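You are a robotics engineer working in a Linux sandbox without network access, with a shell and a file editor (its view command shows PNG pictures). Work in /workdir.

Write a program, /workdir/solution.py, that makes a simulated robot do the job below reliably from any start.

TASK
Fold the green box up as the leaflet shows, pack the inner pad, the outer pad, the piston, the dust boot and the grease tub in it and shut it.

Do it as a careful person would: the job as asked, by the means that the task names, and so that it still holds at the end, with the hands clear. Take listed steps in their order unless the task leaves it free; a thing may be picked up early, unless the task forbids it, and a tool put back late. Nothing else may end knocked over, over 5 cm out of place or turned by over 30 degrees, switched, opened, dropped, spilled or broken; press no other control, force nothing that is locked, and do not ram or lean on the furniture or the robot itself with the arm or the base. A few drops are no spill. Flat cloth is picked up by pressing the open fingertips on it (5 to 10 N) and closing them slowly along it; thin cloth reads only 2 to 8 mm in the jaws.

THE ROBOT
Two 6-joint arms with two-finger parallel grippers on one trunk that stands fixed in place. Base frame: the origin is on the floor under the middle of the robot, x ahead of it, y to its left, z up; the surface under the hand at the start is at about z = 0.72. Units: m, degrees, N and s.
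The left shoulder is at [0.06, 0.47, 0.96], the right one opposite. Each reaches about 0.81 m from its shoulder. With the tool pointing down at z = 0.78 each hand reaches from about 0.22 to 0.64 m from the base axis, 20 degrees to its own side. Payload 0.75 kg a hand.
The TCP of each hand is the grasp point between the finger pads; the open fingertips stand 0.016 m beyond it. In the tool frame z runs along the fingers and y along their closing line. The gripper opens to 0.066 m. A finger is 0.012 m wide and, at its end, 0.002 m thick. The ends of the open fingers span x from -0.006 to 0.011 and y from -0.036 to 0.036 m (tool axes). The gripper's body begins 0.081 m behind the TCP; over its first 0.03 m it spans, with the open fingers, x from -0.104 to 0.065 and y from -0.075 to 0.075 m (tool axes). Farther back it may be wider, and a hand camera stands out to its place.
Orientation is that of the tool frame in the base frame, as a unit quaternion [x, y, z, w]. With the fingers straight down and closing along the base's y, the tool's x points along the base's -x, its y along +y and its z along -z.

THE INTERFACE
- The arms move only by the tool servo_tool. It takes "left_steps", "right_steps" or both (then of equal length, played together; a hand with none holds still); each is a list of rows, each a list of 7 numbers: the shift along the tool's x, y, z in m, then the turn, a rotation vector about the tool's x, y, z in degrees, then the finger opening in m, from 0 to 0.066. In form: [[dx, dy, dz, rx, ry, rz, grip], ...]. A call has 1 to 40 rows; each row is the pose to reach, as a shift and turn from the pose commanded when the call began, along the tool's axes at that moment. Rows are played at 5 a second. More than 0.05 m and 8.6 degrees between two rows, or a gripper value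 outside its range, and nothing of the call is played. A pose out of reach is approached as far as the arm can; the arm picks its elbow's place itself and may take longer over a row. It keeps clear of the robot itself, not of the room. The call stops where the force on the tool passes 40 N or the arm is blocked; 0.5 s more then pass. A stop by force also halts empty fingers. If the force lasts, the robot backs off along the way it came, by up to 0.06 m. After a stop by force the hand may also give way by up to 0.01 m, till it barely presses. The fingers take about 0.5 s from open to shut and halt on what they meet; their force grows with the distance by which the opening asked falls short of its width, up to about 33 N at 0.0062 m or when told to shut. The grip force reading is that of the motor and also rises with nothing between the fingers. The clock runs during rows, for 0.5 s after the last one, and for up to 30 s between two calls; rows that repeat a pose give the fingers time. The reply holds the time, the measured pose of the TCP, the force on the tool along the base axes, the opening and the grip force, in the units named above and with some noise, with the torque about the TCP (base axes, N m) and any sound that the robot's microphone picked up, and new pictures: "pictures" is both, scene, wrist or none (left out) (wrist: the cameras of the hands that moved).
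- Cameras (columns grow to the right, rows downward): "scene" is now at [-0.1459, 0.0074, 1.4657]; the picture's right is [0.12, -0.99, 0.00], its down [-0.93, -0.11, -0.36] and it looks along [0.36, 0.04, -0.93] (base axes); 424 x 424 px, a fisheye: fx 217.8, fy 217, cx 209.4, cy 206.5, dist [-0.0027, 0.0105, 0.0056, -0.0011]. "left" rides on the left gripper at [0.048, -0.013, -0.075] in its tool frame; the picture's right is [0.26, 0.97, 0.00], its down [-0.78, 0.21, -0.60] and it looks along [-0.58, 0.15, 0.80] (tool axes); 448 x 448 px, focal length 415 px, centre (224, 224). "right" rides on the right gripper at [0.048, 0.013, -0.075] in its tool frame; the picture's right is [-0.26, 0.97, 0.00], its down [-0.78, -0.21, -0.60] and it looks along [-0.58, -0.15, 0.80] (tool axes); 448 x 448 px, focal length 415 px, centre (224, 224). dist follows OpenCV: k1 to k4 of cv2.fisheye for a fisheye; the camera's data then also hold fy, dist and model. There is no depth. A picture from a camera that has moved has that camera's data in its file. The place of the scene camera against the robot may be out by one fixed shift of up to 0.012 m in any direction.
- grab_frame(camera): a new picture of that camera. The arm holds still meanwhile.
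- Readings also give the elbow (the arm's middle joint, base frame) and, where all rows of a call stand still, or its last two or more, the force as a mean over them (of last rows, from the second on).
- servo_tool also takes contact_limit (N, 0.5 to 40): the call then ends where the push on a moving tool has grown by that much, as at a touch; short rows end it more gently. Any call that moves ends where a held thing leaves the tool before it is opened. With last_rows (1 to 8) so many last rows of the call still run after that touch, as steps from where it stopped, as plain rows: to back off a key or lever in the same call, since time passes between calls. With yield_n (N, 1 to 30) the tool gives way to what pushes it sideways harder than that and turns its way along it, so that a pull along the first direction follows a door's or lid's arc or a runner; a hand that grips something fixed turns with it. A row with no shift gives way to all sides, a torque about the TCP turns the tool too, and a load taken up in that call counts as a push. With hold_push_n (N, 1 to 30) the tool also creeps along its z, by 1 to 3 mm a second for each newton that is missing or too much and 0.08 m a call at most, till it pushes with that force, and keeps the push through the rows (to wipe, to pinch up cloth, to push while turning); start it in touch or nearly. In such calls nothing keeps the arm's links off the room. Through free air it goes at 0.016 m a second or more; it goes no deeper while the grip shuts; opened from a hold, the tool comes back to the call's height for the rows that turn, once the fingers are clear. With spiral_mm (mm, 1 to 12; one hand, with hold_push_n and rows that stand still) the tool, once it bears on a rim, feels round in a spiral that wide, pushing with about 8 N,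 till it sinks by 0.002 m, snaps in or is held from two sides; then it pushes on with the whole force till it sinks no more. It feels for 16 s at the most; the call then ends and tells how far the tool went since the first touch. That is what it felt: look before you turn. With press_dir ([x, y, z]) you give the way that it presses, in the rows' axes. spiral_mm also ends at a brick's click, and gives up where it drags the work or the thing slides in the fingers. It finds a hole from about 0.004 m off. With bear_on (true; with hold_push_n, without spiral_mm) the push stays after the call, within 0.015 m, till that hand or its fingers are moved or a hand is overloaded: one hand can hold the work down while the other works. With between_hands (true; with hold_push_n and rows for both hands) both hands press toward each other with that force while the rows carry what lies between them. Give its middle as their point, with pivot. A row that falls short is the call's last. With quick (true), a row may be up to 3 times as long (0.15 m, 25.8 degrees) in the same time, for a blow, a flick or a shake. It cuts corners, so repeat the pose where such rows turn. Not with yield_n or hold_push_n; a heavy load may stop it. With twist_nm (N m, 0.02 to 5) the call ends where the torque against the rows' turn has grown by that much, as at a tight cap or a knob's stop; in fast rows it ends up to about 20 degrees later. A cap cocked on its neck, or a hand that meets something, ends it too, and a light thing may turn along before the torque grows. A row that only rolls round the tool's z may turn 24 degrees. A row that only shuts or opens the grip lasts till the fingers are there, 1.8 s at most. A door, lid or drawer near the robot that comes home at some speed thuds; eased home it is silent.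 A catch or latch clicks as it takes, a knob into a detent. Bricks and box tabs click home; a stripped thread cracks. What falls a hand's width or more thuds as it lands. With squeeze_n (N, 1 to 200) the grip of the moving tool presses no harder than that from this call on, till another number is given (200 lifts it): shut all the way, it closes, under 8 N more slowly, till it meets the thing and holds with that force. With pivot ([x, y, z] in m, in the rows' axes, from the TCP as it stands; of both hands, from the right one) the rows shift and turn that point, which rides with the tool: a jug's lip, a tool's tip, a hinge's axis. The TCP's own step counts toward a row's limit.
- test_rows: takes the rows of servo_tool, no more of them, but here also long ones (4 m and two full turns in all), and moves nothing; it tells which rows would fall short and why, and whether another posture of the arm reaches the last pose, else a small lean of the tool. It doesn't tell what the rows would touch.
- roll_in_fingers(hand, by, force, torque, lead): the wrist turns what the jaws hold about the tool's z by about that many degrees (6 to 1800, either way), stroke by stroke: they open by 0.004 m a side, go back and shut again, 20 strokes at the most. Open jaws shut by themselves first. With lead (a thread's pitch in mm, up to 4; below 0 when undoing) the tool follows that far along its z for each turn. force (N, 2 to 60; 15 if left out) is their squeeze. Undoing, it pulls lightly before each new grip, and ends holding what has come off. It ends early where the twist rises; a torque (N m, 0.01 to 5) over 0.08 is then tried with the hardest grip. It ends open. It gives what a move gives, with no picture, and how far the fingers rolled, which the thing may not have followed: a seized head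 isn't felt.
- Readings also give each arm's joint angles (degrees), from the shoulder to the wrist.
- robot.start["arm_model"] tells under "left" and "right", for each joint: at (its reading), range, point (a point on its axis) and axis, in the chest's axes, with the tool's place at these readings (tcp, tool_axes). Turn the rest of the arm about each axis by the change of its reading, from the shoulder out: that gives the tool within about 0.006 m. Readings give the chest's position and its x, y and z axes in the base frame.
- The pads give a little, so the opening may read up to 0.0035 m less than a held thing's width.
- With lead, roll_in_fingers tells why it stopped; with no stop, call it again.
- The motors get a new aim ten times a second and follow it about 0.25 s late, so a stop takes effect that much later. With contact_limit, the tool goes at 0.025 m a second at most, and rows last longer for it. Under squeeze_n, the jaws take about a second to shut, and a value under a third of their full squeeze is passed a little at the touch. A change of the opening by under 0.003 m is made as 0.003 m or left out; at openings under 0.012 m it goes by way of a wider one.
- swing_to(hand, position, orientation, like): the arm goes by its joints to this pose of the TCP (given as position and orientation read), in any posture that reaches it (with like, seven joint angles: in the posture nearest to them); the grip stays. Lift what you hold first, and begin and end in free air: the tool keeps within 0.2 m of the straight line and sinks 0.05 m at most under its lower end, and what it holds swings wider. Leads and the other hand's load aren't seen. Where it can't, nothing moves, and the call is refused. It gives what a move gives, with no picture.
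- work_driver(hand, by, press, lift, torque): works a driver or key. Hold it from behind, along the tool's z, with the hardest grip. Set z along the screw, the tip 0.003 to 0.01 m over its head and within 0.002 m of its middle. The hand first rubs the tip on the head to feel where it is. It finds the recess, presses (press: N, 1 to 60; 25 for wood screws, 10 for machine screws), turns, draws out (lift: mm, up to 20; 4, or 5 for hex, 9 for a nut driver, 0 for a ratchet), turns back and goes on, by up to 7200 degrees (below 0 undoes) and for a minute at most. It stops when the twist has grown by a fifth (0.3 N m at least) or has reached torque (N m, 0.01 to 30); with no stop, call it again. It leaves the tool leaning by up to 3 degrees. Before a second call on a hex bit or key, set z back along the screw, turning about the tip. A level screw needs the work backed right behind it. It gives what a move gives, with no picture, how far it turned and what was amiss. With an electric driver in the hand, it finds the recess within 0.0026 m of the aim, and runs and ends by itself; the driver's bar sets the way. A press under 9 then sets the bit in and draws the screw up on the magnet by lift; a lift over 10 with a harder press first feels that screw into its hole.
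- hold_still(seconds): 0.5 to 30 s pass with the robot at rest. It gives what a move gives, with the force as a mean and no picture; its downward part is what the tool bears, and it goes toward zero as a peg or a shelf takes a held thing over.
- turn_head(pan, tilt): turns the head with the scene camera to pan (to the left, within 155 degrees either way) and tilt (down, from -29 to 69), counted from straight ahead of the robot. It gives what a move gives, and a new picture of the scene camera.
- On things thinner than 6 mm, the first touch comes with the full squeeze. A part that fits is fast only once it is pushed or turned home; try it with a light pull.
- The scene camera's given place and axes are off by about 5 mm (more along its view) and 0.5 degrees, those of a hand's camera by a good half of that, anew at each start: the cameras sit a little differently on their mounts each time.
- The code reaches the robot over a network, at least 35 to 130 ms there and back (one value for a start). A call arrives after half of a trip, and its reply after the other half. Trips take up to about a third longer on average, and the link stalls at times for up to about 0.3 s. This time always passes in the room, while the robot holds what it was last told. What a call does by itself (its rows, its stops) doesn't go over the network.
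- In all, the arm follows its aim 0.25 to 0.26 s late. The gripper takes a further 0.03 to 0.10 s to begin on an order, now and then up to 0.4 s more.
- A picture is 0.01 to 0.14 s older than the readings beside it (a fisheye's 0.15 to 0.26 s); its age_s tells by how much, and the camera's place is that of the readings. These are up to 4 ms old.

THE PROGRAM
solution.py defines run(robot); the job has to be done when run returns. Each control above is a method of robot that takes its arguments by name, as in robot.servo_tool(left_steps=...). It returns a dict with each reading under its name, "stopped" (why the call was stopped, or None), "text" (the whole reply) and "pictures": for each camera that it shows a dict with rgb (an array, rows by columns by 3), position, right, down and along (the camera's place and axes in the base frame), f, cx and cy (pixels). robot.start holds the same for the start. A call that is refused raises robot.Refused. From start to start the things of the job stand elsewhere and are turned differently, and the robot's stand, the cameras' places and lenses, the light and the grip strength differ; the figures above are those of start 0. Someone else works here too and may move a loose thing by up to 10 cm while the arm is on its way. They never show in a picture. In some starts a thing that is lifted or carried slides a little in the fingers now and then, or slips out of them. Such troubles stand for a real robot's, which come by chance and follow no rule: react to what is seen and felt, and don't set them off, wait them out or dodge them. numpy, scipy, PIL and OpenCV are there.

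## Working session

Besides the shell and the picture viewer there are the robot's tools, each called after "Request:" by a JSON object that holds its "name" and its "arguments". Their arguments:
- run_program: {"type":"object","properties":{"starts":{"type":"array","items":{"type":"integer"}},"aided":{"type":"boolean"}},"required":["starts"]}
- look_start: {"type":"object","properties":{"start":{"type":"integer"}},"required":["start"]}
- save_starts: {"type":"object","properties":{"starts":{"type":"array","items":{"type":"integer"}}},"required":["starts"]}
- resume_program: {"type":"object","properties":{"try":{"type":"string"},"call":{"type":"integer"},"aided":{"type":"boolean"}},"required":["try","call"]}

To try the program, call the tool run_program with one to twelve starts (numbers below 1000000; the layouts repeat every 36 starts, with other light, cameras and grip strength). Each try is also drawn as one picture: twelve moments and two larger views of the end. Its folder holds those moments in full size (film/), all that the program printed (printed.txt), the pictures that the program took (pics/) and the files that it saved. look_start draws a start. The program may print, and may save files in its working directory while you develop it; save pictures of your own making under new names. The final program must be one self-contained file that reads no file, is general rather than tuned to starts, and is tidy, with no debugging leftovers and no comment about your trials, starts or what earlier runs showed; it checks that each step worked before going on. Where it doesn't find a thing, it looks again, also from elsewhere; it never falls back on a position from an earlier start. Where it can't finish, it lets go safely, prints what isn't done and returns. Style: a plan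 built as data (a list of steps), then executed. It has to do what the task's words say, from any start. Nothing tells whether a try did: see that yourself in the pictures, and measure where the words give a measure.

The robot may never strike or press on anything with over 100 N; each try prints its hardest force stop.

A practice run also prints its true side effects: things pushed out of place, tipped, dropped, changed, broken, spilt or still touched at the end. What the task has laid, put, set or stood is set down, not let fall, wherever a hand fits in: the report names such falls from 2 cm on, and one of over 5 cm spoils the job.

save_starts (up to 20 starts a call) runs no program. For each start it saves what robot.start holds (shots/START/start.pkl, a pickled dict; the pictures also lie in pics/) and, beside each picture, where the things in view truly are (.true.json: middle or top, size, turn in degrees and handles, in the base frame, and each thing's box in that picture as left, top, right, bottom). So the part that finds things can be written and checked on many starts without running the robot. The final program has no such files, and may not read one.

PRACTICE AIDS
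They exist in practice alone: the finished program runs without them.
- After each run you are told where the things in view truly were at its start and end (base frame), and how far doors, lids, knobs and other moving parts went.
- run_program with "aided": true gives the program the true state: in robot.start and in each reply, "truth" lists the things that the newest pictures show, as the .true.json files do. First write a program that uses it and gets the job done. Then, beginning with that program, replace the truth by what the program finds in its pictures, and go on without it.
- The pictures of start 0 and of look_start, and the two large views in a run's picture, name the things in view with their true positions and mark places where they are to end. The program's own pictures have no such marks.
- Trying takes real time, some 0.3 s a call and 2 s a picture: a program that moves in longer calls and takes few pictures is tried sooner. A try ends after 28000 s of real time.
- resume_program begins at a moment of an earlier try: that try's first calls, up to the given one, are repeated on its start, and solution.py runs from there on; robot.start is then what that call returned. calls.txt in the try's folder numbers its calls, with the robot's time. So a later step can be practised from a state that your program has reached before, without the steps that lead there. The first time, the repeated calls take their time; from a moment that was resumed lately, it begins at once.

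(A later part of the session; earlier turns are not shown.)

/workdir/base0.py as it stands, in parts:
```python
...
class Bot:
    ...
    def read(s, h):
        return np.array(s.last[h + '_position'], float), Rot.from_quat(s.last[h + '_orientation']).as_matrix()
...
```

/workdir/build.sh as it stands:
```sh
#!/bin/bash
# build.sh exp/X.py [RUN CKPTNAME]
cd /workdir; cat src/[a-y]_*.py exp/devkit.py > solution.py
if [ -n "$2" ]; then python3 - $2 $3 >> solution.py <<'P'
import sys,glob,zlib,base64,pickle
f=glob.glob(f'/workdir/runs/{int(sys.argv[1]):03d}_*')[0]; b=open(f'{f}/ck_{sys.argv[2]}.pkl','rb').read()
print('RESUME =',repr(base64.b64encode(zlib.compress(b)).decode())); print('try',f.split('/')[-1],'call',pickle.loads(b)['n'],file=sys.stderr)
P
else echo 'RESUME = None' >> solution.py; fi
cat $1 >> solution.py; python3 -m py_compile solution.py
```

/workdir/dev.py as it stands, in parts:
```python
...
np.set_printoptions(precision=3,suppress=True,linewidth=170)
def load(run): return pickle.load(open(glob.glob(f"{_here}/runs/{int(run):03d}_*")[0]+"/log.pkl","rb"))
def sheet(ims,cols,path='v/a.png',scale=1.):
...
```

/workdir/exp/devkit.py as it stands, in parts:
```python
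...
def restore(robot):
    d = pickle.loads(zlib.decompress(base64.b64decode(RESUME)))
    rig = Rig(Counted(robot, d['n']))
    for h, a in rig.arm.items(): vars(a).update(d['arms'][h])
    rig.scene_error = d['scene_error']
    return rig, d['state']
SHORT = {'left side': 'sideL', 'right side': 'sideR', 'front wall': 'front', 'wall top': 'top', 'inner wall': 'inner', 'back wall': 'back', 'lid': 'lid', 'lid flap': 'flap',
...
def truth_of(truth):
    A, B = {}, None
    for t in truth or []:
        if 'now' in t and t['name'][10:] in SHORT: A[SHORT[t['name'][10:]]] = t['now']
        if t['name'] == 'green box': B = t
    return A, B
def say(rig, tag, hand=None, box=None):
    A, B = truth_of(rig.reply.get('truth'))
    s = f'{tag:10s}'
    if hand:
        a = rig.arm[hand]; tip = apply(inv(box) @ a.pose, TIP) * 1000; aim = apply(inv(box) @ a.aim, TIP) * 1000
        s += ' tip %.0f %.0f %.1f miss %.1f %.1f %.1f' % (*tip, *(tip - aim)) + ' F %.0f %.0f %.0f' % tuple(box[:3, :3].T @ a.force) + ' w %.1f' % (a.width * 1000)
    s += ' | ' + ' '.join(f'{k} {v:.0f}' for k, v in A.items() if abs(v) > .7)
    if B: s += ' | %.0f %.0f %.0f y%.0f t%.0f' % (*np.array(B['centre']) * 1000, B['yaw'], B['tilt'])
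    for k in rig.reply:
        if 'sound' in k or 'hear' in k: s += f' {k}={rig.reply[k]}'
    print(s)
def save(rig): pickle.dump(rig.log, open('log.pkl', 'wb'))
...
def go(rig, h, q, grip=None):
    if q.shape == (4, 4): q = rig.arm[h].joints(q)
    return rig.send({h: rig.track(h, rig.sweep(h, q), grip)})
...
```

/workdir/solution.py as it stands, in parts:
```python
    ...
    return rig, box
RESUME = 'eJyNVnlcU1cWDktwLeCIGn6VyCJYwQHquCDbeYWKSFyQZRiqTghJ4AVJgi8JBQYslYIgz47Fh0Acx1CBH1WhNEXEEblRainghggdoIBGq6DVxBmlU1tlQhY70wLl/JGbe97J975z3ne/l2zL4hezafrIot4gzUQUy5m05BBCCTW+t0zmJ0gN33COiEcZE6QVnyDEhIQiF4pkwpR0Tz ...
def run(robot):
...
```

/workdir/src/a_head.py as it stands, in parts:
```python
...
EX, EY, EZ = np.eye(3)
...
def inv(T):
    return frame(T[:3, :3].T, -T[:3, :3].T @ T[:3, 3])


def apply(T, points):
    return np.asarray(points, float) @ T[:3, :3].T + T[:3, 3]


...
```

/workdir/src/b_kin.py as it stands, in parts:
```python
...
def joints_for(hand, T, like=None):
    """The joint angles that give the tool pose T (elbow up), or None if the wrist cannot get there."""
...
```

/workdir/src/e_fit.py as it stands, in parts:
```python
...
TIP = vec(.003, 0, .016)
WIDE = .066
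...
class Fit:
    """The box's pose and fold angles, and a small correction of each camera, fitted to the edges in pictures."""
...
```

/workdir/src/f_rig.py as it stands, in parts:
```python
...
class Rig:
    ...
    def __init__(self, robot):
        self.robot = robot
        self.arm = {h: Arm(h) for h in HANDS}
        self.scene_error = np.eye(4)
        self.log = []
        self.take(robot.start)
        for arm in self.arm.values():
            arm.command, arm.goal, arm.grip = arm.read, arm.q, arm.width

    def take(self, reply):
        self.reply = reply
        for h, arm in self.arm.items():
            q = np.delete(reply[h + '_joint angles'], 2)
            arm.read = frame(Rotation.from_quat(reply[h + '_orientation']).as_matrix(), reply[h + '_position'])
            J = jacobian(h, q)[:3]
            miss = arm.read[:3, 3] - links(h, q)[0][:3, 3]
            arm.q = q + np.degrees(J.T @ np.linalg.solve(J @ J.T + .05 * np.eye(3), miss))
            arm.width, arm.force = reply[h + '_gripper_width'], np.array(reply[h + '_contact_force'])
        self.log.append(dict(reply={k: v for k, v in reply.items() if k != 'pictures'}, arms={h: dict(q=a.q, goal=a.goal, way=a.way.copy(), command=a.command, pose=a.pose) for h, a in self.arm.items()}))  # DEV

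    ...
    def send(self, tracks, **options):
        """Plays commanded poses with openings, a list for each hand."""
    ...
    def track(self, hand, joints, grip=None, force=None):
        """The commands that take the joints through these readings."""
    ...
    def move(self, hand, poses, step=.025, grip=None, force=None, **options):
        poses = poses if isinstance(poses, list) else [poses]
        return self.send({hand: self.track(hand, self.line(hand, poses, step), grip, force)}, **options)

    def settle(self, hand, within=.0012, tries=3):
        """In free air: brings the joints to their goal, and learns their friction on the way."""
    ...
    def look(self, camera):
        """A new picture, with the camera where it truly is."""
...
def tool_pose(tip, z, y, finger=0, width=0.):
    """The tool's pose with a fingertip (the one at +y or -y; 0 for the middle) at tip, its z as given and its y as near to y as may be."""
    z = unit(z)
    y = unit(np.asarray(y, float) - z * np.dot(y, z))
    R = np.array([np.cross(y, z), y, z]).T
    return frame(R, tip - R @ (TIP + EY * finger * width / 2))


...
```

Request:
{"name": "resume_program", "arguments": {"try": "007_start34", "call": 34, "aided": true}}

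```text
start 34: the program ran to its end; ended at 97 s after 30 calls; force stops 0; side effects: none; picture: runs/010_start34/film.png
truly, at the start (base frame, m): green box middle [0.419, 0.02, 0.721], turned -4.0 degrees; inner pad middle [0.285, -0.14, 0.728], turned -55.0 degrees; green box inside top [0.419, 0.022, 0.723], turned -4.0 degrees; outer pad middle [0.587, -0.21, 0.728], turned -152.0 degrees; piston middle [0.32, -0.273, 0.733], turned 165.0 degrees; dust boot middle [0.4, -0.21, 0.728], turned -4.0 degrees; grease tub middle [0.615, -0.116, 0.732], turned -122.0 degrees; green box back wall middle [0.426, 0.12, 0.721], turned to -0.0 degrees (shut 90.0, open 0.0); green box left side middle [0.293, 0.028, 0.721], turned to 0.0 degrees (shut 90.0, open 0.0); green box front wall middle [0.412, -0.081, 0.721], turned to -0.0 degrees (shut 90.0, open 0.0); green box right side middle [0.544, 0.011, 0.721], turned to 0.0 degrees (shut 90.0, open 0.0); green box left back ear middle [0.3, 0.128, 0.721], turned to 0.0 degrees (shut 90.0, open 0.0); green box right back ear middle [0.551, 0.111, 0.721], turned to 0.0 degrees (shut 90.0, open 0.0); green box wall top middle [0.41, -0.108, 0.721], turned to -0.0 degrees (shut 90.0, open 0.0); green box lid middle [0.432, 0.216, 0.721], turned to 0.0 degrees (shut 90.0, open 0.0); green box left front ear middle [0.286, -0.074, 0.721], turned to -0.0 degrees (shut 90.0, open 0.0)
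truly, at the end (base frame, m): green box middle [0.417, 0.019, 0.721], turned -4.0 degrees; inner pad middle [0.285, -0.14, 0.728], turned -56.0 degrees; green box inside top [0.418, 0.021, 0.723], turned -4.0 degrees; outer pad middle [0.587, -0.21, 0.728], turned -152.0 degrees; piston middle [0.32, -0.273, 0.733], turned 165.0 degrees; dust boot middle [0.4, -0.21, 0.728], turned -4.0 degrees; grease tub middle [0.615, -0.116, 0.732], turned -122.0 degrees; green box left side middle [0.292, 0.027, 0.722], turned to 0.2 degrees (shut 90.0, open 0.0); green box left back ear middle [0.299, 0.127, 0.722], turned to 0.2 degrees (shut 90.0, open 0.0); green box back wall middle [0.424, 0.119, 0.722], turned to 0.1 degrees (shut 90.0, open 0.0); green box left front ear middle [0.285, -0.075, 0.722], turned to 0.0 degrees (shut 90.0, open 0.0); green box left lid wing middle [0.316, 0.226, 0.722], turned to 0.0 degrees (shut 90.0, open 0.0); green box front wall middle [0.411, -0.082, 0.722], turned to 0.1 degrees (shut 90.0, open 0.0); green box lid middle [0.431, 0.215, 0.722], turned to -0.1 degrees (shut 90.0, open 0.0); green box wall top middle [0.409, -0.109, 0.722], turned to 0.0 degrees (shut 90.0, open 0.0); green box inner wall middle [0.407, -0.136, 0.722], turned to 0.0 degrees (shut 90.0, open 0.0)
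truly, parts that move: green box back wall turns from 90 (shut) to 0 (open) degrees: -0 at the start, -0 to 0.1 on the way, 0.1 at the end; green box left side turns from 90 (shut) to 0 (open) degrees: 0 at the start, 0 to 12.9 on the way, 0.2 at the end; green box front wall turns from 90 (shut) to 0 (open) degrees: -0 at the start, -0 to 0.1 on the way, 0.1 at the end; green box right side turns from 90 (shut) to 0 (open) degrees: 0 at the start, 0 to 0 on the way, 0 at the end; green box left back ear turns from 90 (shut) to 0 (open) degrees: 0 at the start, 0 to 0.2 on the way, 0.2 at the end; green box right back ear turns from 90 (shut) to 0 (open) degrees: 0 at the start, 0 to 0 on the way, 0 at the end; green box wall top turns from 90 (shut) to 0 (open) degrees: -0 at the start, -0 to -0 on the way, 0 at the end; green box lid turns from 90 (shut) to 0 (open) degrees: 0 at the start, -0.1 to 0 on the way, -0.1 at the end
hover      tip -123 45 7.2 miss -1.3 0.4 -1.7 F 6 -10 -9 w 65.9 |  | 418 19 721 y-4 t0
touch      tip -122 46 1.3 miss -0.6 1.2 -0.5 F -0 -2 4 w 65.9 |  | 418 19 721 y-4 t0
CKPT touch call 44
press      tip -122 46 0.8 miss -0.2 1.4 -1.0 F 5 -8 18 w 65.6 |  | 418 19 721 y-4 t0
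61,2       tip -120 46 1.1 miss -1.6 1.4 -0.8 F -8 8 18 w 61.4 |  | 417 19 721 y-4 t0
   grasp 1.6
57,2       tip -120 46 1.1 miss -1.4 1.2 -0.8 F -6 6 18 w 61.1 |  | 418 19 721 y-4 t0
   grasp 7.8
57,-2      tip -120 47 2.9 miss -1.5 1.5 -1.2 F -9 9 19 w 61.1 | sideL 5 | 418 19 721 y-4 t0
   grasp 7.9
57,-5      tip -120 46 4.8 miss -1.5 1.3 -0.8 F -10 10 19 w 60.8 | sideL 9 | 418 19 721 y-4 t0
   grasp 7.4
57,-8      tip -120 47 6.2 miss -1.3 1.5 -1.0 F -10 10 18 w 60.5 | sideL 13 | 418 19 721 y-4 t0
   grasp 7.4
57,-11     tip -118 47 7.3 miss 0.3 1.7 -1.4 F -8 8 18 w 56.6 |  | 417 19 721 y-4 t0
   grasp 0.2
54,-11     tip -116 47 7.2 miss 2.1 1.7 -1.5 F -8 8 17 w 53.1 |  | 417 19 721 y-4 t0
   grasp 0.1
54,-14     tip -116 47 8.4 miss 2.1 1.6 -1.8 F -8 10 18 w 52.8 |  | 417 19 721 y-4 t0
   grasp 0.1
54,-18     tip -115 47 10.3 miss 1.9 1.6 -2.0 F -10 9 18 w 52.5 |  | 417 19 721 y-4 t0
   grasp 0.0
54,-22     tip -114 47 12.1 miss 2.0 1.7 -2.2 F -11 9 18 w 51.8 |  | 417 19 721 y-4 t0
   grasp 0.0
51,-22     tip -114 47 12.0 miss 2.1 1.7 -2.2 F -10 8 18 w 51.8 |  | 417 19 721 y-4 t0
   grasp 0.0
51,-28     tip -113 47 14.6 miss 1.9 1.7 -2.5 F -11 8 18 w 51.8 |  | 417 19 721 y-4 t0
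   grasp 0.1
51,-34     tip -111 47 17.0 miss 1.9 1.9 -2.8 F -12 8 18 w 51.5 |  | 417 19 721 y-4 t0
   grasp 0.0
open       tip -116 47 20.5 miss -0.2 1.8 -1.0 F 12 -12 9 w 63.4 |  | 417 19 721 y-4 t0
up         tip -118 46 75.6 miss -2.1 0.6 -2.9 F 12 -13 -7 w 65.6 |  | 417 19 721 y-4 t0
10s        tip -118 46 78.3 miss -2.4 1.0 -0.1 F 8 -8 -6 w 65.6 |  | 417 19 721 y-4 t0
```

```bash
cd /workdir && python3 -c "
from dev import *
for run in (9,10):
  L=load(run)
  for e in L:
    if 'reply' in e and e['reply'].get('truth'):
        r=e['reply']; a=e['arms']['left']
        cq=joints_for('left',a['command'],a['q'])
        print([t['now'] for t in r['truth'] if t['name']=='green box left side'],r['left_torque'],r['left_contact_force'],r['left_grasp_force'],r['left_gripper_width'],(cq-a['q']).round(2), r['time'])
"
```

```text
Traceback (most recent call last):
  File "<string>", line 8, in <module>
    cq=joints_for('left',a['command'],a['q'])
  File "/workdir/src/b_kin.py", line 33, in joints_for
    w = T[:3, 3] - T[:3, 2] * HAND - SHOULDER[hand]
        ~^^^^^^^
TypeError: 'NoneType' object is not subscriptable
```

```bash
cd /workdir && python3 -c "
from dev import *
for run in (9,10):
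  L=load(run)
  for e in L[3:]:
    if 'reply' in e and e['reply'].get('truth'):
        r=e['reply']; a=e['arms']['left']
        cq=joints_for('left',a['command'],a['q'])
        print([t['now'] for t in r['truth'] if t['name']=='green box left side'],r['left_torque'],r['left_contact_force'],r['left_grasp_force'],r['left_gripper_width'],(cq-a['q']).round(2), r['time'])
"
```

```text
[0.0] [0.27, 0.26, 0.06] [2.1, -2.4, 4.2] 0.0 0.0659 [ 0.03 -0.05 -0.13 -0.3  -0.22  0.36] 55.5
[0.0] [-0.39, -0.14, 0.05] [-8.0, 12.4, 2.8] 0.1 0.0659 [-0.27 -0.25 -0.76  0.    0.26  0.02] 56.3
[0.0] [0.14, 0.0, -0.04] [-1.5, 0.3, -6.0] 0.1 0.0659 [-0.25 -2.41 -0.62 -0.    0.07  0.06] 57.1
[0.0] [0.33, 0.29, 0.03] [-2.2, 2.3, -3.8] 0.1 0.0659 [-0.2  -2.41 -0.5  -0.06 -0.46  0.08] 57.9
[0.0] [0.35, 0.24, 0.09] [-6.8, 10.6, 6.8] 0.0 0.0659 [-0.16 -0.41 -0.4  -0.08 -0.38 -0.08] 59.2
[0.0] [-0.25, -0.41, 0.05] [-7.8, 11.7, 10.4] 0.0 0.0659 [-0.17  0.29 -0.11  0.03 -0.16 -0.08] 60.0
[0.1] [-0.48, -0.33, 0.04] [-6.2, 9.2, 7.9] 3.0 0.0634 [-0.26  0.36 -0.28  0.13  0.36 -0.4 ] 60.9
[0.5] [-0.39, -0.41, 0.09] [-9.2, 11.2, 10.4] 5.2 0.0605 [-0.54  0.4  -0.34  0.25  0.02 -0.61] 61.8
[5.7] [-0.19, -0.64, 0.05] [-11.0, 12.2, 11.2] 4.6 0.0605 [-0.44  0.45 -0.45  0.23  0.13 -0.4 ] 62.9
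[10.7] [-0.21, -0.75, 0.09] [-11.6, 11.9, 11.7] 4.3 0.0602 [-0.39  0.53 -0.59 -0.03  0.23 -0.3 ] 64.1
[0.0] [-0.38, -0.99, -0.25] [-12.9, 13.8, 11.6] 0.2 0.055 [-0.58  0.5  -0.57  0.25  0.08  0.88] 66.0
[0.0] [-1.58, -1.75, -0.62] [-19.0, 15.8, 12.2] 0.1 0.0554 [-1.46  0.52 -0.38  0.12  0.11  3.06] 67.4
[0.0] [-1.99, -2.46, -0.98] [-25.4, 16.4, 15.0] 0.0 0.0522 [-2.36  1.15 -0.99 -0.25  0.28  5.65] 69.0
[0.1] [-0.71, -1.23, -1.37] [2.3, -13.7, 1.4] 0.0 0.0659 [-1.56 -1.59  0.56 -0.22 -0.77  5.97] 70.0
[0.1] [-0.25, -0.32, 0.08] [-2.9, 1.7, -7.4] 0.1 0.0659 [-0.11 -2.9  -0.4   0.13 -0.1   0.07] 71.9
[0.1] [0.0, 0.12, 0.01] [7.0, -7.9, -5.7] 0.1 0.0659 [-0.05 -2.55 -0.13  0.12 -0.19  0.07] 82.5
[0.0] [0.41, 0.13, -0.05] [-7.2, 12.2, 2.8] 0.0 0.0659 [ 0.39  0.12 -1.24  0.06 -0.22 -0.06] 58.5
[0.0] [0.28, 0.29, 0.03] [0.4, 0.6, 4.8] 0.0 0.0659 [ 0.07 -0.22  0.04 -0.31 -0.44  0.26] 59.7
[0.0] [-0.37, -0.14, 0.02] [-6.9, 13.6, 3.7] 0.0 0.0659 [ 0.02 -0.62 -0.22 -0.3  -0.42  0.16] 60.7
[0.0] [0.39, 0.15, -0.01] [8.8, -14.1, -6.2] 0.0 0.0659 [-0.3  -2.74  0.33 -0.01 -0.23  0.06] 61.5
[0.0] [-0.32, -0.28, -0.02] [5.0, -10.4, -9.0] 0.0 0.0659 [-0.36 -2.75  0.24  0.4   0.29 -0.24] 62.3
[0.0] [0.33, 0.06, -0.08] [-0.2, -1.8, 3.6] 0.0 0.0659 [-0.09 -0.37  0.09 -0.04 -0.32  0.01] 63.5
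[0.1] [0.43, -0.33, 0.05] [4.3, -8.4, 18.3] 0.1 0.0656 [-0.1   1.28  0.66  0.19 -0.19  0.01] 64.3
[0.4] [-0.23, -0.85, -0.16] [-7.0, 9.0, 18.1] 1.6 0.0614 [-0.25  1.36 -0.1   0.22  0.36 -0.02] 65.1
[0.6] [-0.22, -0.82, -0.14] [-5.2, 6.4, 18.4] 7.8 0.0611 [-0.25  1.19  0.25  0.23 -0.08 -0.02] 70.7
[5.3] [-0.19, -0.93, 0.06] [-8.7, 9.9, 18.7] 7.9 0.0611 [-0.33  1.37 -0.26  0.27  0.5  -0.31] 71.7
[9.1] [-0.17, -0.96, 0.02] [-9.5, 11.2, 19.1] 7.4 0.0608 [-0.37  1.34 -0.14  0.17  0.27 -0.37] 72.7
[12.9] [-0.19, -0.97, 0.03] [-9.2, 10.4, 18.2] 7.4 0.0605 [-0.42  1.27 -0.04  0.21  0.04 -0.53] 73.7
[0.1] [-0.22, -0.8, 0.0] [-7.4, 8.9, 17.7] 0.2 0.0566 [-0.31  1.35 -0.27  0.14  0.5  -0.34] 74.7
[0.1] [-0.21, -0.77, -0.02] [-6.9, 8.4, 17.1] 0.1 0.0531 [-0.08  0.97  0.46  0.05 -0.18 -0.14] 76.0
[0.1] [-0.19, -0.77, -0.01] [-7.7, 10.7, 17.7] 0.1 0.0528 [-0.31  1.19  0.02  0.33  0.39 -0.45] 77.0
[0.1] [-0.17, -0.77, 0.03] [-8.8, 10.0, 17.5] 0.0 0.0525 [-0.3   1.19 -0.02 -0.02  0.29 -0.33] 78.4
[0.1] [-0.05, -0.72, 0.07] [-10.7, 9.9, 18.1] 0.0 0.0518 [-0.31  1.13  0.06 -0.18  0.08 -0.17] 79.4
[0.1] [-0.13, -0.74, 0.1] [-9.8, 8.8, 17.8] 0.0 0.0518 [-0.3   1.06  0.17 -0.18 -0.02 -0.17] 80.2
[0.1] [-0.17, -0.71, 0.01] [-9.9, 8.8, 17.8] 0.1 0.0518 [-0.32  1.35 -0.36 -0.52  0.38  0.03] 81.6
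[0.1] [-0.11, -0.65, 0.05] [-11.6, 8.5, 17.8] 0.0 0.0515 [-0.38  1.44 -0.54 -0.6   0.36  0.07] 83.0
[0.2] [0.23, 0.29, -0.1] [11.0, -13.2, 9.0] 0.1 0.0634 [-0.2  -0.5  -0.07 -0.73 -0.56 -0.3 ] 84.5
[0.2] [-0.17, -0.44, 0.07] [10.9, -13.5, -7.3] 0.1 0.0656 [-0.11 -2.75 -0.23  0.44  0.68  0.3 ] 86.4
[0.2] [-0.08, -0.25, 0.07] [7.0, -8.8, -5.5] 0.2 0.0656 [-0.06 -2.37 -0.43  0.36  0.49  0.3 ] 97.0
```

```bash
cd /workdir && cat >> exp/devkit.py <<'E'
def refit(rig, B, h='left', angles={}, loose={}):
    v = rig.look(h); f = Fit([v], B, angles, loose, box_spread=(.006, 3.), camera_spread=(.0005, .1), reaches=(20, 12, 8, 5, 3, 3))
    return f.pose
E
cat > exp/side5.py <<'E'
def run(robot):
    rig, B = restore(robot)
    try:
        L, R = 'left', 'right'
        def P(d, z, w, tilt, Y=.045):
            t = np.radians(tilt)
            return B @ tool_pose((-.1015 + d / 1000, Y, z / 1000), (np.sin(t), 0, -np.cos(t)), (1, 0, 0), 1, w / 1000)
        for t0, press, ask, end in ((4.5, 18, 56, -14), (4.5, 18, 56, -24), (4.5, 12, 58, -14), (6, 24, 54, -24)):
            print('variant', t0, press, ask, end)
            rig.move(L, P(13, 30, 66, t0), grip=WIDE); rig.move(L, P(13, 12, 66, t0)); rig.settle(L); B = refit(rig, B)
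            F = (0, 0, -press)
            rig.move(L, P(13, 3, 66, t0), .004); rig.move(L, P(13, 3, 66, t0), .004, force=F); say(rig, 'press', L, B)
            rig.move(L, P(13, 3, 61, t0), .004, grip=ask / 1000, force=F); say(rig, 'squeeze', L, B); print('   grasp', rig.reply['left_grasp_force'], rig.reply['left_torque'])
            rig.move(L, P(13, 3, 60, end), .012, force=F); say(rig, 'lift', L, B); print('   grasp', rig.reply['left_grasp_force'], rig.reply['left_torque'])
            rig.move(L, P(13, 3, 66, end), .004, grip=WIDE, force=F); say(rig, 'open', L, B); print('   grasp', rig.reply['left_grasp_force'], rig.reply['left_torque'])
            rig.move(L, P(13, 30, 66, end), .01)
    finally:
        save(rig)
E
./build.sh exp/side5.py 10 touch
```

```text
try 010_start34 call 44
```

Request:
{"name": "resume_program", "arguments": {"try": "010_start34", "call": 44, "aided": true}}

```text
start 34: the program ran to its end; ended at 108 s after 45 calls; force stops 1, the hardest at 40 N; side effects: none; picture: runs/011_start34/film.png
truly, at the start (base frame, m): green box middle [0.419, 0.02, 0.721], turned -4.0 degrees; inner pad middle [0.285, -0.14, 0.728], turned -55.0 degrees; green box inside top [0.419, 0.022, 0.723], turned -4.0 degrees; outer pad middle [0.587, -0.21, 0.728], turned -152.0 degrees; piston middle [0.32, -0.273, 0.733], turned 165.0 degrees; dust boot middle [0.4, -0.21, 0.728], turned -4.0 degrees; grease tub middle [0.615, -0.116, 0.732], turned -122.0 degrees; green box back wall middle [0.426, 0.12, 0.721], turned to -0.0 degrees (shut 90.0, open 0.0); green box left side middle [0.293, 0.028, 0.721], turned to 0.0 degrees (shut 90.0, open 0.0); green box front wall middle [0.412, -0.081, 0.721], turned to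 -0.0 degrees (shut 90.0, open 0.0); green box right side middle [0.544, 0.011, 0.721], turned to 0.0 degrees (shut 90.0, open 0.0); green box left back ear middle [0.3, 0.128, 0.721], turned to 0.0 degrees (shut 90.0, open 0.0); green box right back ear middle [0.551, 0.111, 0.721], turned to 0.0 degrees (shut 90.0, open 0.0); green box wall top middle [0.41, -0.108, 0.721], turned to -0.0 degrees (shut 90.0, open 0.0); green box lid middle [0.432, 0.216, 0.721], turned to 0.0 degrees (shut 90.0, open 0.0); green box left front ear middle [0.286, -0.074, 0.721], turned to -0.0 degrees (shut 90.0, open 0.0)
truly, at the end (base frame, m): green box middle [0.443, 0.014, 0.721], turned -4.0 degrees; inner pad middle [0.285, -0.14, 0.728], turned -56.0 degrees; green box inside top [0.443, 0.015, 0.723], turned -4.0 degrees; outer pad middle [0.587, -0.21, 0.728], turned -152.0 degrees; piston middle [0.32, -0.273, 0.733], turned 165.0 degrees; dust boot middle [0.4, -0.21, 0.728], turned -4.0 degrees; grease tub middle [0.615, -0.116, 0.732], turned -122.0 degrees; green box left side middle [0.317, 0.022, 0.722], turned to 0.4 degrees (shut 90.0, open 0.0); green box left back ear middle [0.324, 0.122, 0.722], turned to 0.3 degrees (shut 90.0, open 0.0); green box back wall middle [0.45, 0.114, 0.722], turned to 0.0 degrees (shut 90.0, open 0.0); green box left front ear middle [0.31, -0.08, 0.722], turned to 0.4 degrees (shut 90.0, open 0.0); green box left lid wing middle [0.341, 0.22, 0.722], turned to 0.0 degrees (shut 90.0, open 0.0); green box front wall middle [0.436, -0.087, 0.722], turned to 0.5 degrees (shut 90.0, open 0.0); green box lid middle [0.456, 0.209, 0.722], turned to -0.0 degrees (shut 90.0, open 0.0); green box wall top middle [0.434, -0.114, 0.722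], turned to -0.0 degrees (shut 90.0, open 0.0); green box inner wall middle [0.432, -0.141, 0.722], turned to -0.0 degrees (shut 90.0, open 0.0)
truly, parts that move: green box back wall turns from 90 (shut) to 0 (open) degrees: -0 at the start, -0 to 0.2 on the way, 0 at the end; green box left side turns from 90 (shut) to 0 (open) degrees: 0 at the start, 0 to 0.4 on the way, 0.4 at the end; green box front wall turns from 90 (shut) to 0 (open) degrees: -0 at the start, -0 to 0.6 on the way, 0.5 at the end; green box right side turns from 90 (shut) to 0 (open) degrees: 0 at the start, 0 to 0.2 on the way, 0.2 at the end; green box left back ear turns from 90 (shut) to 0 (open) degrees: 0 at the start, 0 to 0.3 on the way, 0.3 at the end; green box right back ear turns from 90 (shut) to 0 (open) degrees: 0 at the start, 0 to 0 on the way, 0 at the end; green box wall top turns from 90 (shut) to 0 (open) degrees: -0 at the start, -0 to -0 on the way, -0 at the end; green box lid turns from 90 (shut) to 0 (open) degrees: 0 at the start, -0.1 to 0 on the way, -0 at the end
variant 4.5 18 56 -14
press      tip -120 46 1.8 miss 1.3 0.9 1.4 F -4 9 23 w 65.9 |  | 418 19 721 y-4 t0
squeeze    tip -124 46 1.1 miss -5.5 0.7 0.5 F -10 10 23 w 57.3 |  | 418 19 721 y-4 t0
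   grasp 2.5 [-0.28, 0.5, -0.23]
lift       tip -122 46 8.9 miss -4.9 0.8 -1.3 F -16 12 21 w 53.4 |  | 418 19 721 y-4 t0
   grasp 0.0 [-0.09, -0.69, 0.07]
open       tip -123 44 10.6 miss -3.0 -1.0 -0.4 F 5 -8 10 w 64.3 |  | 422 17 721 y-4 t0
   grasp 0.0 [0.38, 0.06, -0.12]
variant 4.5 18 56 -24
press      tip -122 44 2.0 miss -1.0 -1.2 1.6 F -5 5 24 w 65.9 |  | 422 17 721 y-4 t0
squeeze    tip -126 44 1.4 miss -7.3 -1.2 0.7 F -12 9 25 w 57.6 |  | 422 17 721 y-4 t0
   grasp 3.6 [-0.16, 0.56, -0.22]
lift       tip -121 44 13.8 miss -5.5 -1.2 -1.4 F -17 12 22 w 52.5 |  | 423 17 721 y-4 t0
   grasp 0.1 [-0.04, -0.6, 0.11]
open       tip -122 43 16.0 miss -3.4 -2.1 -0.4 F 8 -12 10 w 63.0 |  | 427 16 721 y-4 t0
   grasp 0.1 [0.28, 0.29, -0.02]
variant 4.5 12 58 -14
press      tip -121 45 2.1 miss 0.3 -0.4 1.7 F -7 12 19 w 65.9 |  | 428 17 721 y-4 t0
squeeze    tip -124 45 1.4 miss -5.2 -0.4 0.8 F -14 15 20 w 59.2 |  | 428 17 721 y-4 t0
   grasp 2.4 [-0.22, 0.4, -0.21]
lift       tip -121 44 10.1 miss -3.7 -0.5 -0.2 F -15 11 15 w 56.3 |  | 429 16 721 y-4 t0
   grasp 0.0 [-0.1, -0.53, 0.04]
open       tip -123 44 11.1 miss -2.6 -1.2 0.1 F 10 -13 2 w 65.3 |  | 432 15 721 y-4 t0
   grasp 0.1 [0.23, 0.12, -0.13]
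variant 6 24 54 -24
press      tip -121 45 3.2 miss 0.4 -0.2 3.7 F -9 9 29 w 65.9 |  | 432 16 721 y-4 t0
stopped: stopped in row 1 (left hand): the force on the tool passed its limit at 40 N (the readings are from after the stop); the commanded pose is now the measured one
squeeze    tip -126 44 2.5 miss 0.0 0.0 0.0 F 2 -2 4 w 55.0 |  | 432 16 721 y-4 t0
   grasp 2.4 [-0.13, 0.23, -0.13]
lift       tip -118 45 13.6 miss -2.2 0.0 -1.6 F -16 10 16 w 51.8 |  | 438 14 721 y-4 t0
   grasp 0.0 [-0.09, -0.46, 0.0]
open       tip -119 44 16.1 miss -0.5 -0.8 -0.3 F 10 -14 4 w 64.3 |  | 442 13 721 y-4 t0
   grasp 0.0 [0.21, 0.28, -0.05]
```

```bash
cd /workdir && cat > exp/side5.py <<'E'
def run(robot):
    rig, B = restore(robot)
    try:
        L, R = 'left', 'right'
        def P(d, z, w, tilt, Y=.045):
            t = np.radians(tilt)
            return B @ tool_pose((-.1015 + d / 1000, Y, z / 1000), (np.sin(t), 0, -np.cos(t)), (1, 0, 0), 1, w / 1000)
        def tell(tag):
            A, _ = truth_of(rig.reply.get('truth')); a = rig.arm[L]
            tips = [apply(inv(B) @ a.pose, TIP + EY * s * a.width / 2) * 1000 for s in (-1, 1)]
            print(f'{tag:8s} side {A.get("sideL")} outer %.1f %.2f inner %.1f %.2f' % (tips[0][0], tips[0][2], tips[1][0], tips[1][2]), 'Fz %.0f' % a.force[2], 'g', rig.reply['left_grasp_force'], 'Ty', rig.reply['left_torque'][1], 'w %.1f' % (a.width * 1000))
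        for t0, press, ask, end, wait in ((2, 18, 57, -4, 1), (2, 18, 57, -12, 0), (2, 18, 57, -22, 0), (2, 24, 53, -22, 0), (2, 14, 59, -14, 0)):
            print('variant', t0, press, ask, end)
            rig.move(L, P(13, 30, 66, t0), grip=WIDE); rig.move(L, P(13, 12, 66, t0)); rig.settle(L); B = refit(rig, B)
            F = (0, 0, -press)
            rig.move(L, P(13, 3, 66, t0), .004); rig.move(L, P(13, 3, 66, t0), .004, force=F); tell('press')
            rig.move(L, P(13, 3, 61, t0), .004, grip=ask / 1000, force=F); tell('squeeze')
            rig.move(L, P(13, 3, 60, end), .02, force=F); tell('lift')
            if wait:
                for k in range(5): rig.take(rig.robot.hold_still(seconds=3)); tell('wait')
            rig.move(L, P(13, 3, 66, end), .004, grip=WIDE, force=F); tell('open')
            rig.move(L, P(13, 30, 66, end), .01)
    finally:
        save(rig)
E
./build.sh exp/side5.py 10 touch
```

```text
try 010_start34 call 44
```

Request:
{"name": "resume_program", "arguments": {"try": "010_start34", "call": 44, "aided": true}}

```text
start 34: the program ran to its end; ended at 136 s after 60 calls; force stops 0; side effects: none; picture: runs/012_start34/film.png
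truly, at the start (base frame, m): green box middle [0.419, 0.02, 0.721], turned -4.0 degrees; inner pad middle [0.285, -0.14, 0.728], turned -55.0 degrees; green box inside top [0.419, 0.022, 0.723], turned -4.0 degrees; outer pad middle [0.587, -0.21, 0.728], turned -152.0 degrees; piston middle [0.32, -0.273, 0.733], turned 165.0 degrees; dust boot middle [0.4, -0.21, 0.728], turned -4.0 degrees; grease tub middle [0.615, -0.116, 0.732], turned -122.0 degrees; green box back wall middle [0.426, 0.12, 0.721], turned to -0.0 degrees (shut 90.0, open 0.0); green box left side middle [0.293, 0.028, 0.721], turned to 0.0 degrees (shut 90.0, open 0.0); green box front wall middle [0.412, -0.081, 0.721], turned to -0.0 degrees (shut 90.0, open 0.0); green box right side middle [0.544, 0.011, 0.721], turned to 0.0 degrees (shut 90.0, open 0.0); green box left back ear middle [0.3, 0.128, 0.721], turned to 0.0 degrees (shut 90.0, open 0.0); green box right back ear middle [0.551, 0.111, 0.721], turned to 0.0 degrees (shut 90.0, open 0.0); green box wall top middle [0.41, -0.108, 0.721], turned to -0.0 degrees (shut 90.0, open 0.0); green box lid middle [0.432, 0.216, 0.721], turned to 0.0 degrees (shut 90.0, open 0.0); green box left front ear middle [0.286, -0.074, 0.721], turned to -0.0 degrees (shut 90.0, open 0.0)
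truly, at the end (base frame, m): green box middle [0.416, 0.02, 0.721], turned -3.0 degrees; inner pad middle [0.284, -0.14, 0.728], turned -57.0 degrees; green box inside top [0.416, 0.022, 0.723], turned -3.0 degrees; outer pad middle [0.587, -0.21, 0.728], turned -152.0 degrees; piston middle [0.32, -0.273, 0.733], turned 165.0 degrees; dust boot middle [0.4, -0.21, 0.728], turned -4.0 degrees; grease tub middle [0.615, -0.116, 0.732], turned -122.0 degrees; green box left side middle [0.291, 0.027, 0.727], turned to 13.5 degrees (shut 90.0, open 0.0); green box left back ear middle [0.297, 0.127, 0.727], turned to 0.2 degrees (shut 90.0, open 0.0); green box back wall middle [0.422, 0.12, 0.722], turned to 0.1 degrees (shut 90.0, open 0.0); green box left front ear middle [0.285, -0.075, 0.727], turned to -0.0 degrees (shut 90.0, open 0.0); green box left lid wing middle [0.312, 0.226, 0.722], turned to 0.0 degrees (shut 90.0, open 0.0); green box front wall middle [0.41, -0.081, 0.722], turned to 0.3 degrees (shut 90.0, open 0.0); green box lid middle [0.427, 0.216, 0.722], turned to -0.2 degrees (shut 90.0, open 0.0); green box wall top middle [0.408, -0.108, 0.722], turned to 0.0 degrees (shut 90.0, open 0.0); green box inner wall middle [0.407, -0.135, 0.722], turned to 0.0 degrees (shut 90.0, open 0.0)
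truly, parts that move: green box back wall turns from 90 (shut) to 0 (open) degrees: -0 at the start, -0 to 0.2 on the way, 0.1 at the end; green box left side turns from 90 (shut) to 0 (open) degrees: 0 at the start, 0 to 36.5 on the way, 13.5 at the end; green box front wall turns from 90 (shut) to 0 (open) degrees: -0 at the start, -0 to 0.5 on the way, 0.3 at the end; green box right side turns from 90 (shut) to 0 (open) degrees: 0 at the start, 0 to 0 on the way, 0 at the end; green box left back ear turns from 90 (shut) to 0 (open) degrees: 0 at the start, 0 to 0.2 on the way, 0.2 at the end; green box right back ear turns from 90 (shut) to 0 (open) degrees: 0 at the start, 0 to 0 on the way, 0 at the end; green box wall top turns from 90 (shut) to 0 (open) degrees: -0 at the start, -0.1 to -0 on the way, 0 at the end; green box lid turns from 90 (shut) to 0 (open) degrees: 0 at the start, -0.2 to 0 on the way, -0.2 at the end
variant 2 18 57 -4
press    side 0.1 outer -154.4 -0.17 inner -88.9 2.30 Fz 21 g 0.0 Ty -0.33 w 65.6
squeeze  side 0.4 outer -149.6 -0.18 inner -90.2 2.15 Fz 18 g 6.4 Ty -0.82 w 59.5
lift     side 7.7 outer -149.4 6.17 inner -90.0 2.49 Fz 18 g 5.8 Ty -0.92 w 59.5
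wait     side 8.0 outer -149.2 6.38 inner -90.1 2.39 Fz 19 g 6.1 Ty -0.98 w 59.2
wait     side 8.1 outer -149.0 6.40 inner -89.9 2.41 Fz 20 g 5.7 Ty -0.95 w 59.2
wait     side 8.1 outer -148.9 6.34 inner -89.8 2.30 Fz 19 g 5.3 Ty -0.89 w 59.2
wait     side 8.1 outer -148.9 6.42 inner -89.8 2.39 Fz 20 g 5.7 Ty -0.83 w 59.2
wait     side 8.1 outer -148.8 6.52 inner -89.8 2.39 Fz 19 g 5.3 Ty -0.82 w 59.2
open     side 0.4 outer -154.2 6.66 inner -88.7 2.49 Fz 6 g 0.1 Ty -0.11 w 65.6
variant 2 18 57 -12
press    side 0.4 outer -153.8 -0.36 inner -88.0 2.27 Fz 19 g 0.0 Ty -0.31 w 65.9
squeeze  side 0.7 outer -149.9 0.18 inner -89.1 2.49 Fz 17 g 8.3 Ty -0.81 w 60.8
lift     side 17.7 outer -148.0 14.39 inner -89.3 2.65 Fz 18 g 6.6 Ty -0.95 w 59.8
open     side 1.8 outer -153.0 15.93 inner -89.3 2.70 Fz 6 g 0.1 Ty -0.11 w 65.0
variant 2 18 57 -22
press    side 1.8 outer -154.9 -0.26 inner -89.0 2.24 Fz 18 g 0.0 Ty -0.49 w 65.9
squeeze  side 2.0 outer -150.1 0.17 inner -90.6 2.39 Fz 18 g 5.7 Ty -0.81 w 59.5
lift     side 7.1 outer -142.5 23.06 inner -90.8 3.27 Fz 18 g 0.1 Ty -0.68 w 55.4
open     side 7.1 outer -150.2 26.51 inner -90.3 3.05 Fz 7 g 0.1 Ty 0.19 w 64.3
variant 2 24 53 -22
press    side 7.1 outer -154.4 -0.22 inner -88.5 2.18 Fz 21 g 0.1 Ty -0.47 w 65.9
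squeeze  side 7.3 outer -149.5 0.16 inner -90.3 2.26 Fz 22 g 12.7 Ty -0.82 w 59.2
lift     side 36.5 outer -143.6 22.96 inner -90.3 2.69 Fz 24 g 7.3 Ty -0.85 w 57.0
open     side 12.3 outer -149.4 26.14 inner -90.3 2.96 Fz 13 g 0.1 Ty 0.04 w 63.4
variant 2 14 59 -14
press    side 12.3 outer -154.6 -0.06 inner -89.1 2.29 Fz 18 g 0.2 Ty -0.27 w 65.6
squeeze  side 12.8 outer -148.9 0.45 inner -90.0 2.31 Fz 18 g 0.2 Ty -0.68 w 58.9
lift     side 25.0 outer -147.2 16.77 inner -90.3 2.97 Fz 18 g 0.1 Ty -0.79 w 58.6
open     side 13.5 outer -152.0 18.66 inner -89.3 3.10 Fz 5 g 0.1 Ty 0.08 w 64.6
```

```bash
cd /workdir && python3 - <<'E'
import re
s=open('src/f_rig.py').read()
old=s[s.index("        self.log.append(dict(reply="):]
old=old[:old.index('\n')]
s=s.replace(old,"        self.log.append(dict(reply={k: v for k, v in reply.items() if k != 'pictures'}, n=self.robot.n, state=pickle.dumps(getattr(self, 'state', None)), scene_error=self.scene_error, arms={h: pickle.loads(pickle.dumps(vars(a))) for h, a in self.arm.items()}))  # DEV")
open('src/f_rig.py','w').write(s)
s=open('exp/devkit.py').read()
s=s.replace("    rig.scene_error = d['scene_error']\n","    rig.scene_error = d['scene_error']; rig.state = d['state']\n")
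s=s.replace("    s = f'{tag:10s}'\n","    s = f'{rig.robot.n} {tag:10s}'\n")
open('exp/devkit.py','w').write(s)
E
cat > build.sh <<'E'
#!/bin/bash
# build.sh exp/X.py [RUN CKPTNAME|CALL]
cd /workdir; cat src/[a-y]_*.py exp/devkit.py > solution.py
if [ -n "$2" ]; then python3 - $2 $3 >> solution.py <<'P'
import sys,glob,zlib,base64,pickle
f=glob.glob(f'/workdir/runs/{int(sys.argv[1]):03d}_*')[0]
if sys.argv[2].isdigit() or sys.argv[2]=='last':
    L=[e for e in pickle.load(open(f+'/log.pkl','rb')) if 'reply' in e and (sys.argv[2]=='last' or e['n']<=int(sys.argv[2]))]; e=L[-1]
    b=pickle.dumps(dict(n=e['n'],arms=e['arms'],scene_error=e['scene_error'],state=pickle.loads(e['state'])))
else: b=open(f'{f}/ck_{sys.argv[2]}.pkl','rb').read()
print('RESUME =',repr(base64.b64encode(zlib.compress(b)).decode())); print('try',f.split('/')[-1],'call',pickle.loads(b)['n'],file=sys.stderr)
P
else echo 'RESUME = None' >> solution.py; fi
cat $1 >> solution.py; python3 -m py_compile solution.py
E
cat > exp/side6.py <<'E'
def run(robot):
    rig, B = restore(robot)
    try:
        L, R = 'left', 'right'
        def P(d, z, w, tilt, Y=.045):
            t = np.radians(tilt)
            return B @ tool_pose((-.1015 + d / 1000, Y, z / 1000), (np.sin(t), 0, -np.cos(t)), (1, 0, 0), 1, w / 1000)
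        def tell(tag):
            A, _ = truth_of(rig.reply.get('truth')); a = rig.arm[L]
            tips = [apply(inv(B) @ a.pose, TIP + EY * s * a.width / 2) * 1000 for s in (-1, 1)]
            print(rig.robot.n, f'{tag:8s} side {A.get("sideL")} outer %.1f %.2f inner %.1f %.2f' % (tips[0][0], tips[0][2], tips[1][0], tips[1][2]), 'Fz %.0f' % a.force[2], 'g', rig.reply['left_grasp_force'], 'Ty', rig.reply['left_torque'][1], 'w %.1f' % (a.width * 1000))
        t0, F = 2, (0, 0, -20)
        rig.move(L, P(13, 30, 66, t0), grip=WIDE); rig.move(L, P(13, 12, 66, t0)); rig.settle(L); rig.state = B = refit(rig, B)
        rig.move(L, P(13, 3, 66, t0), .004); rig.move(L, P(13, 3, 66, t0), .004, force=F); tell('press')
        rig.move(L, P(13, 3, 61, t0), .004, grip=0., force=F, squeeze_n=18); tell('squeeze')
        for tilt, w in ((-10, 60), (-20, 58), (-30, 54)):
            rig.move(L, P(13, 3, w, tilt), .02, force=F); tell('lift')
        for tilt, w in ((-20, 48), (-10, 40), (0, 30)):
            rig.move(L, P(13, 3, w, tilt), .02, force=F); tell('back')
        rig.look(L)
        rig.move(L, P(13, 3, 66, 0), .004, grip=WIDE, force=F); tell('open')
        rig.move(L, P(13, 70, 66, 0), .01); tell('up'); rig.look(L)
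    finally:
        save(rig)
E
./build.sh exp/side6.py 10 touch
```

```text
try 010_start34 call 44
```

Request:
{"name": "resume_program", "arguments": {"try": "010_start34", "call": 44, "aided": true}}

```text
start 34: the program ran to its end; ended at 81 s after 19 calls; force stops 0; side effects: none; picture: runs/013_start34/film.png
truly, at the start (base frame, m): green box middle [0.419, 0.02, 0.721], turned -4.0 degrees; inner pad middle [0.285, -0.14, 0.728], turned -55.0 degrees; green box inside top [0.419, 0.022, 0.723], turned -4.0 degrees; outer pad middle [0.587, -0.21, 0.728], turned -152.0 degrees; piston middle [0.32, -0.273, 0.733], turned 165.0 degrees; dust boot middle [0.4, -0.21, 0.728], turned -4.0 degrees; grease tub middle [0.615, -0.116, 0.732], turned -122.0 degrees; green box back wall middle [0.426, 0.12, 0.721], turned to -0.0 degrees (shut 90.0, open 0.0); green box left side middle [0.293, 0.028, 0.721], turned to 0.0 degrees (shut 90.0, open 0.0); green box front wall middle [0.412, -0.081, 0.721], turned to -0.0 degrees (shut 90.0, open 0.0); green box right side middle [0.544, 0.011, 0.721], turned to 0.0 degrees (shut 90.0, open 0.0); green box left back ear middle [0.3, 0.128, 0.721], turned to 0.0 degrees (shut 90.0, open 0.0); green box right back ear middle [0.551, 0.111, 0.721], turned to 0.0 degrees (shut 90.0, open 0.0); green box wall top middle [0.41, -0.108, 0.721], turned to -0.0 degrees (shut 90.0, open 0.0); green box lid middle [0.432, 0.216, 0.721], turned to 0.0 degrees (shut 90.0, open 0.0); green box left front ear middle [0.286, -0.074, 0.721], turned to -0.0 degrees (shut 90.0, open 0.0)
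truly, at the end (base frame, m): green box middle [0.384, 0.043, 0.721], turned 6.0 degrees; inner pad middle [0.284, -0.14, 0.728], turned -57.0 degrees; green box inside top [0.384, 0.045, 0.723], turned 6.0 degrees; outer pad middle [0.587, -0.21, 0.728], turned -152.0 degrees; piston middle [0.32, -0.273, 0.733], turned 165.0 degrees; dust boot middle [0.4, -0.21, 0.728], turned -4.0 degrees; grease tub middle [0.615, -0.116, 0.732], turned -122.0 degrees; green box left side middle [0.259, 0.03, 0.723], turned to 3.9 degrees (shut 90.0, open 0.0); green box left back ear middle [0.249, 0.13, 0.723], turned to 0.5 degrees (shut 90.0, open 0.0); green box back wall middle [0.374, 0.143, 0.721], turned to 0.0 degrees (shut 90.0, open 0.0); green box left front ear middle [0.269, -0.072, 0.723], turned to 0.2 degrees (shut 90.0, open 0.0); green box front wall middle [0.394, -0.057, 0.722], turned to 0.3 degrees (shut 90.0, open 0.0); green box left lid wing middle [0.249, 0.23, 0.722], turned to 0.1 degrees (shut 90.0, open 0.0); green box lid middle [0.364, 0.238, 0.722], turned to 0.0 degrees (shut 90.0, open 0.0); green box wall top middle [0.397, -0.085, 0.722], turned to 0.1 degrees (shut 90.0, open 0.0); green box inner wall middle [0.4, -0.111, 0.722], turned to -0.0 degrees (shut 90.0, open 0.0)
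truly, parts that move: green box back wall turns from 90 (shut) to 0 (open) degrees: -0 at the start, -0 to 0.3 on the way, 0 at the end; green box left side turns from 90 (shut) to 0 (open) degrees: 0 at the start, 0 to 14.4 on the way, 3.9 at the end; green box front wall turns from 90 (shut) to 0 (open) degrees: -0 at the start, -0 to 0.3 on the way, 0.3 at the end; green box right side turns from 90 (shut) to 0 (open) degrees: 0 at the start, 0 to 0.1 on the way, 0.1 at the end; green box left back ear turns from 90 (shut) to 0 (open) degrees: 0 at the start, 0 to 0.5 on the way, 0.5 at the end; green box right back ear turns from 90 (shut) to 0 (open) degrees: 0 at the start, 0 to 0 on the way, 0 at the end; green box wall top turns from 90 (shut) to 0 (open) degrees: -0 at the start, -0 to 0.1 on the way, 0.1 at the end; green box lid turns from 90 (shut) to 0 (open) degrees: 0 at the start, -0.3 to 0 on the way, 0 at the end
52 press    side 0.1 outer -153.6 -0.45 inner -88.1 2.06 Fz 21 g 0.1 Ty -0.43 w 65.6
53 squeeze  side 1.0 outer -148.5 0.14 inner -91.2 2.07 Fz 20 g 16.2 Ty -0.88 w 57.3
54 lift     side 14.4 outer -147.6 11.55 inner -93.3 2.48 Fz 20 g 11.2 Ty -0.89 w 55.0
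55 lift     side 2.4 outer -137.4 15.46 inner -101.2 2.71 Fz 19 g 0.1 Ty -0.57 w 38.4
56 lift     side 3.7 outer -111.8 2.96 inner -111.8 2.96 Fz 11 g 16.4 Ty -0.24 w 0.0
57 back     side 3.7 outer -111.5 2.59 inner -111.5 2.59 Fz 2 g 16.6 Ty 0.38 w 0.0
58 back     side 3.7 outer -111.3 2.47 inner -111.3 2.47 Fz 7 g 16.8 Ty 0.39 w 0.0
59 back     side 3.7 outer -107.8 2.20 inner -107.8 2.20 Fz 12 g 16.5 Ty 0.34 w 0.0
61 open     side 0.1 outer -148.0 2.26 inner -83.0 2.69 Fz 6 g 0.0 Ty 0.56 w 65.0
62 up       side 3.9 outer -154.6 68.86 inner -88.7 69.02 Fz -8 g 0.0 Ty -0.21 w 65.9
```

```bash
cd /workdir && cat > exp/side7.py <<'E'
def run(robot):
    rig, B = restore(robot)
    try:
        L, R = 'left', 'right'
        def P(d, z, w, tilt, Y=.045, f=1):
            t = np.radians(tilt)
            return B @ tool_pose((-.1015 + d / 1000, Y, z / 1000), (np.sin(t), 0, -np.cos(t)), (1, 0, 0), f, w / 1000)
        def tell(tag):
            A, _ = truth_of(rig.reply.get('truth')); a = rig.arm[L]
            tips = [apply(inv(B) @ a.pose, TIP + EY * s * a.width / 2) * 1000 for s in (-1, 1)]
            print(rig.robot.n, f'{tag:8s} side {A.get("sideL")} outer %.1f %.2f inner %.1f %.2f' % (tips[0][0], tips[0][2], tips[1][0], tips[1][2]), 'Fz %.0f' % a.force[2], 'g', rig.reply['left_grasp_force'], 'Ty', rig.reply['left_torque'][1], 'w %.1f' % (a.width * 1000), _ and _['centre'])
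        t0, F = 2, (0, 0, -20)
        rig.move(L, P(13, 30, 66, t0), grip=WIDE); rig.move(L, P(13, 12, 66, t0)); rig.settle(L); rig.state = B = refit(rig, B)
        for end, ask in ((-16, 57), (-26, 54)):
            rig.move(L, P(13, 3, 66, t0), .004); rig.move(L, P(13, 3, 66, t0), .004, force=F); tell('press')
            rig.move(L, P(13, 3, 61, t0), .004, grip=ask / 1000, force=F); tell('squeeze')
            rig.move(L, P(13, 3, 59, end), .02, force=F); tell('lift')
            rig.move(L, P(13, 3, 66, end), .004, grip=WIDE, force=F); tell('open')
            rig.move(L, P(13, 20, 66, t0), .01)
        rig.move(L, P(13, 60, 66, 0), .01); rig.move(L, P(-70, 50, 66, 25, f=-1), .02); tell('up')
        hold = lambda z: B @ tool_pose((.04, -.04, z), (.1, .4, -.92), (-1, .5, 0))
        go(rig, R, hold(.08), 0.); rig.move(R, hold(.015)); rig.settle(R); rig.move(R, hold(.004), .004)
        rig.send({R: rig.track(R, [rig.arm[R].goal] * 2, force=(0, 0, -12))})
        def arc(phi, r):
            a = np.radians(phi); return P(-(r * np.cos(a) + 1.5 * np.sin(a)), 1.5 + r * np.sin(a) - 1.5 * np.cos(a), 66, 25, f=-1)
        rig.move(L, [P(-58, 10, 66, 25, f=-1), P(-56, 4, 66, 25, f=-1), P(-44, 4, 66, 25, f=-1)], .01); tell('under')
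        rig.move(L, [arc(20, 41), arc(40, 38)], .01); tell('40')
        last = 40
        for top in (60, 90, 120, 150, 170):
            rig.move(L, [arc(p, 35) for p in range(last, top + 1, 10)], .01); tell(f'to {top}')
            A, _ = truth_of(rig.reply.get('truth'))
            last = int(top * .4 // 10 * 10)
            rig.move(L, [arc(p, 35) for p in range(top, last - 1, -10)], .015); tell('back')
        rig.take(rig.robot.hold_still(seconds=20)); tell('20s')
        rig.look(L); rig.look(R)
    finally:
        save(rig)
E
./build.sh exp/side7.py 10 touch
```

```text
try 010_start34 call 44
```

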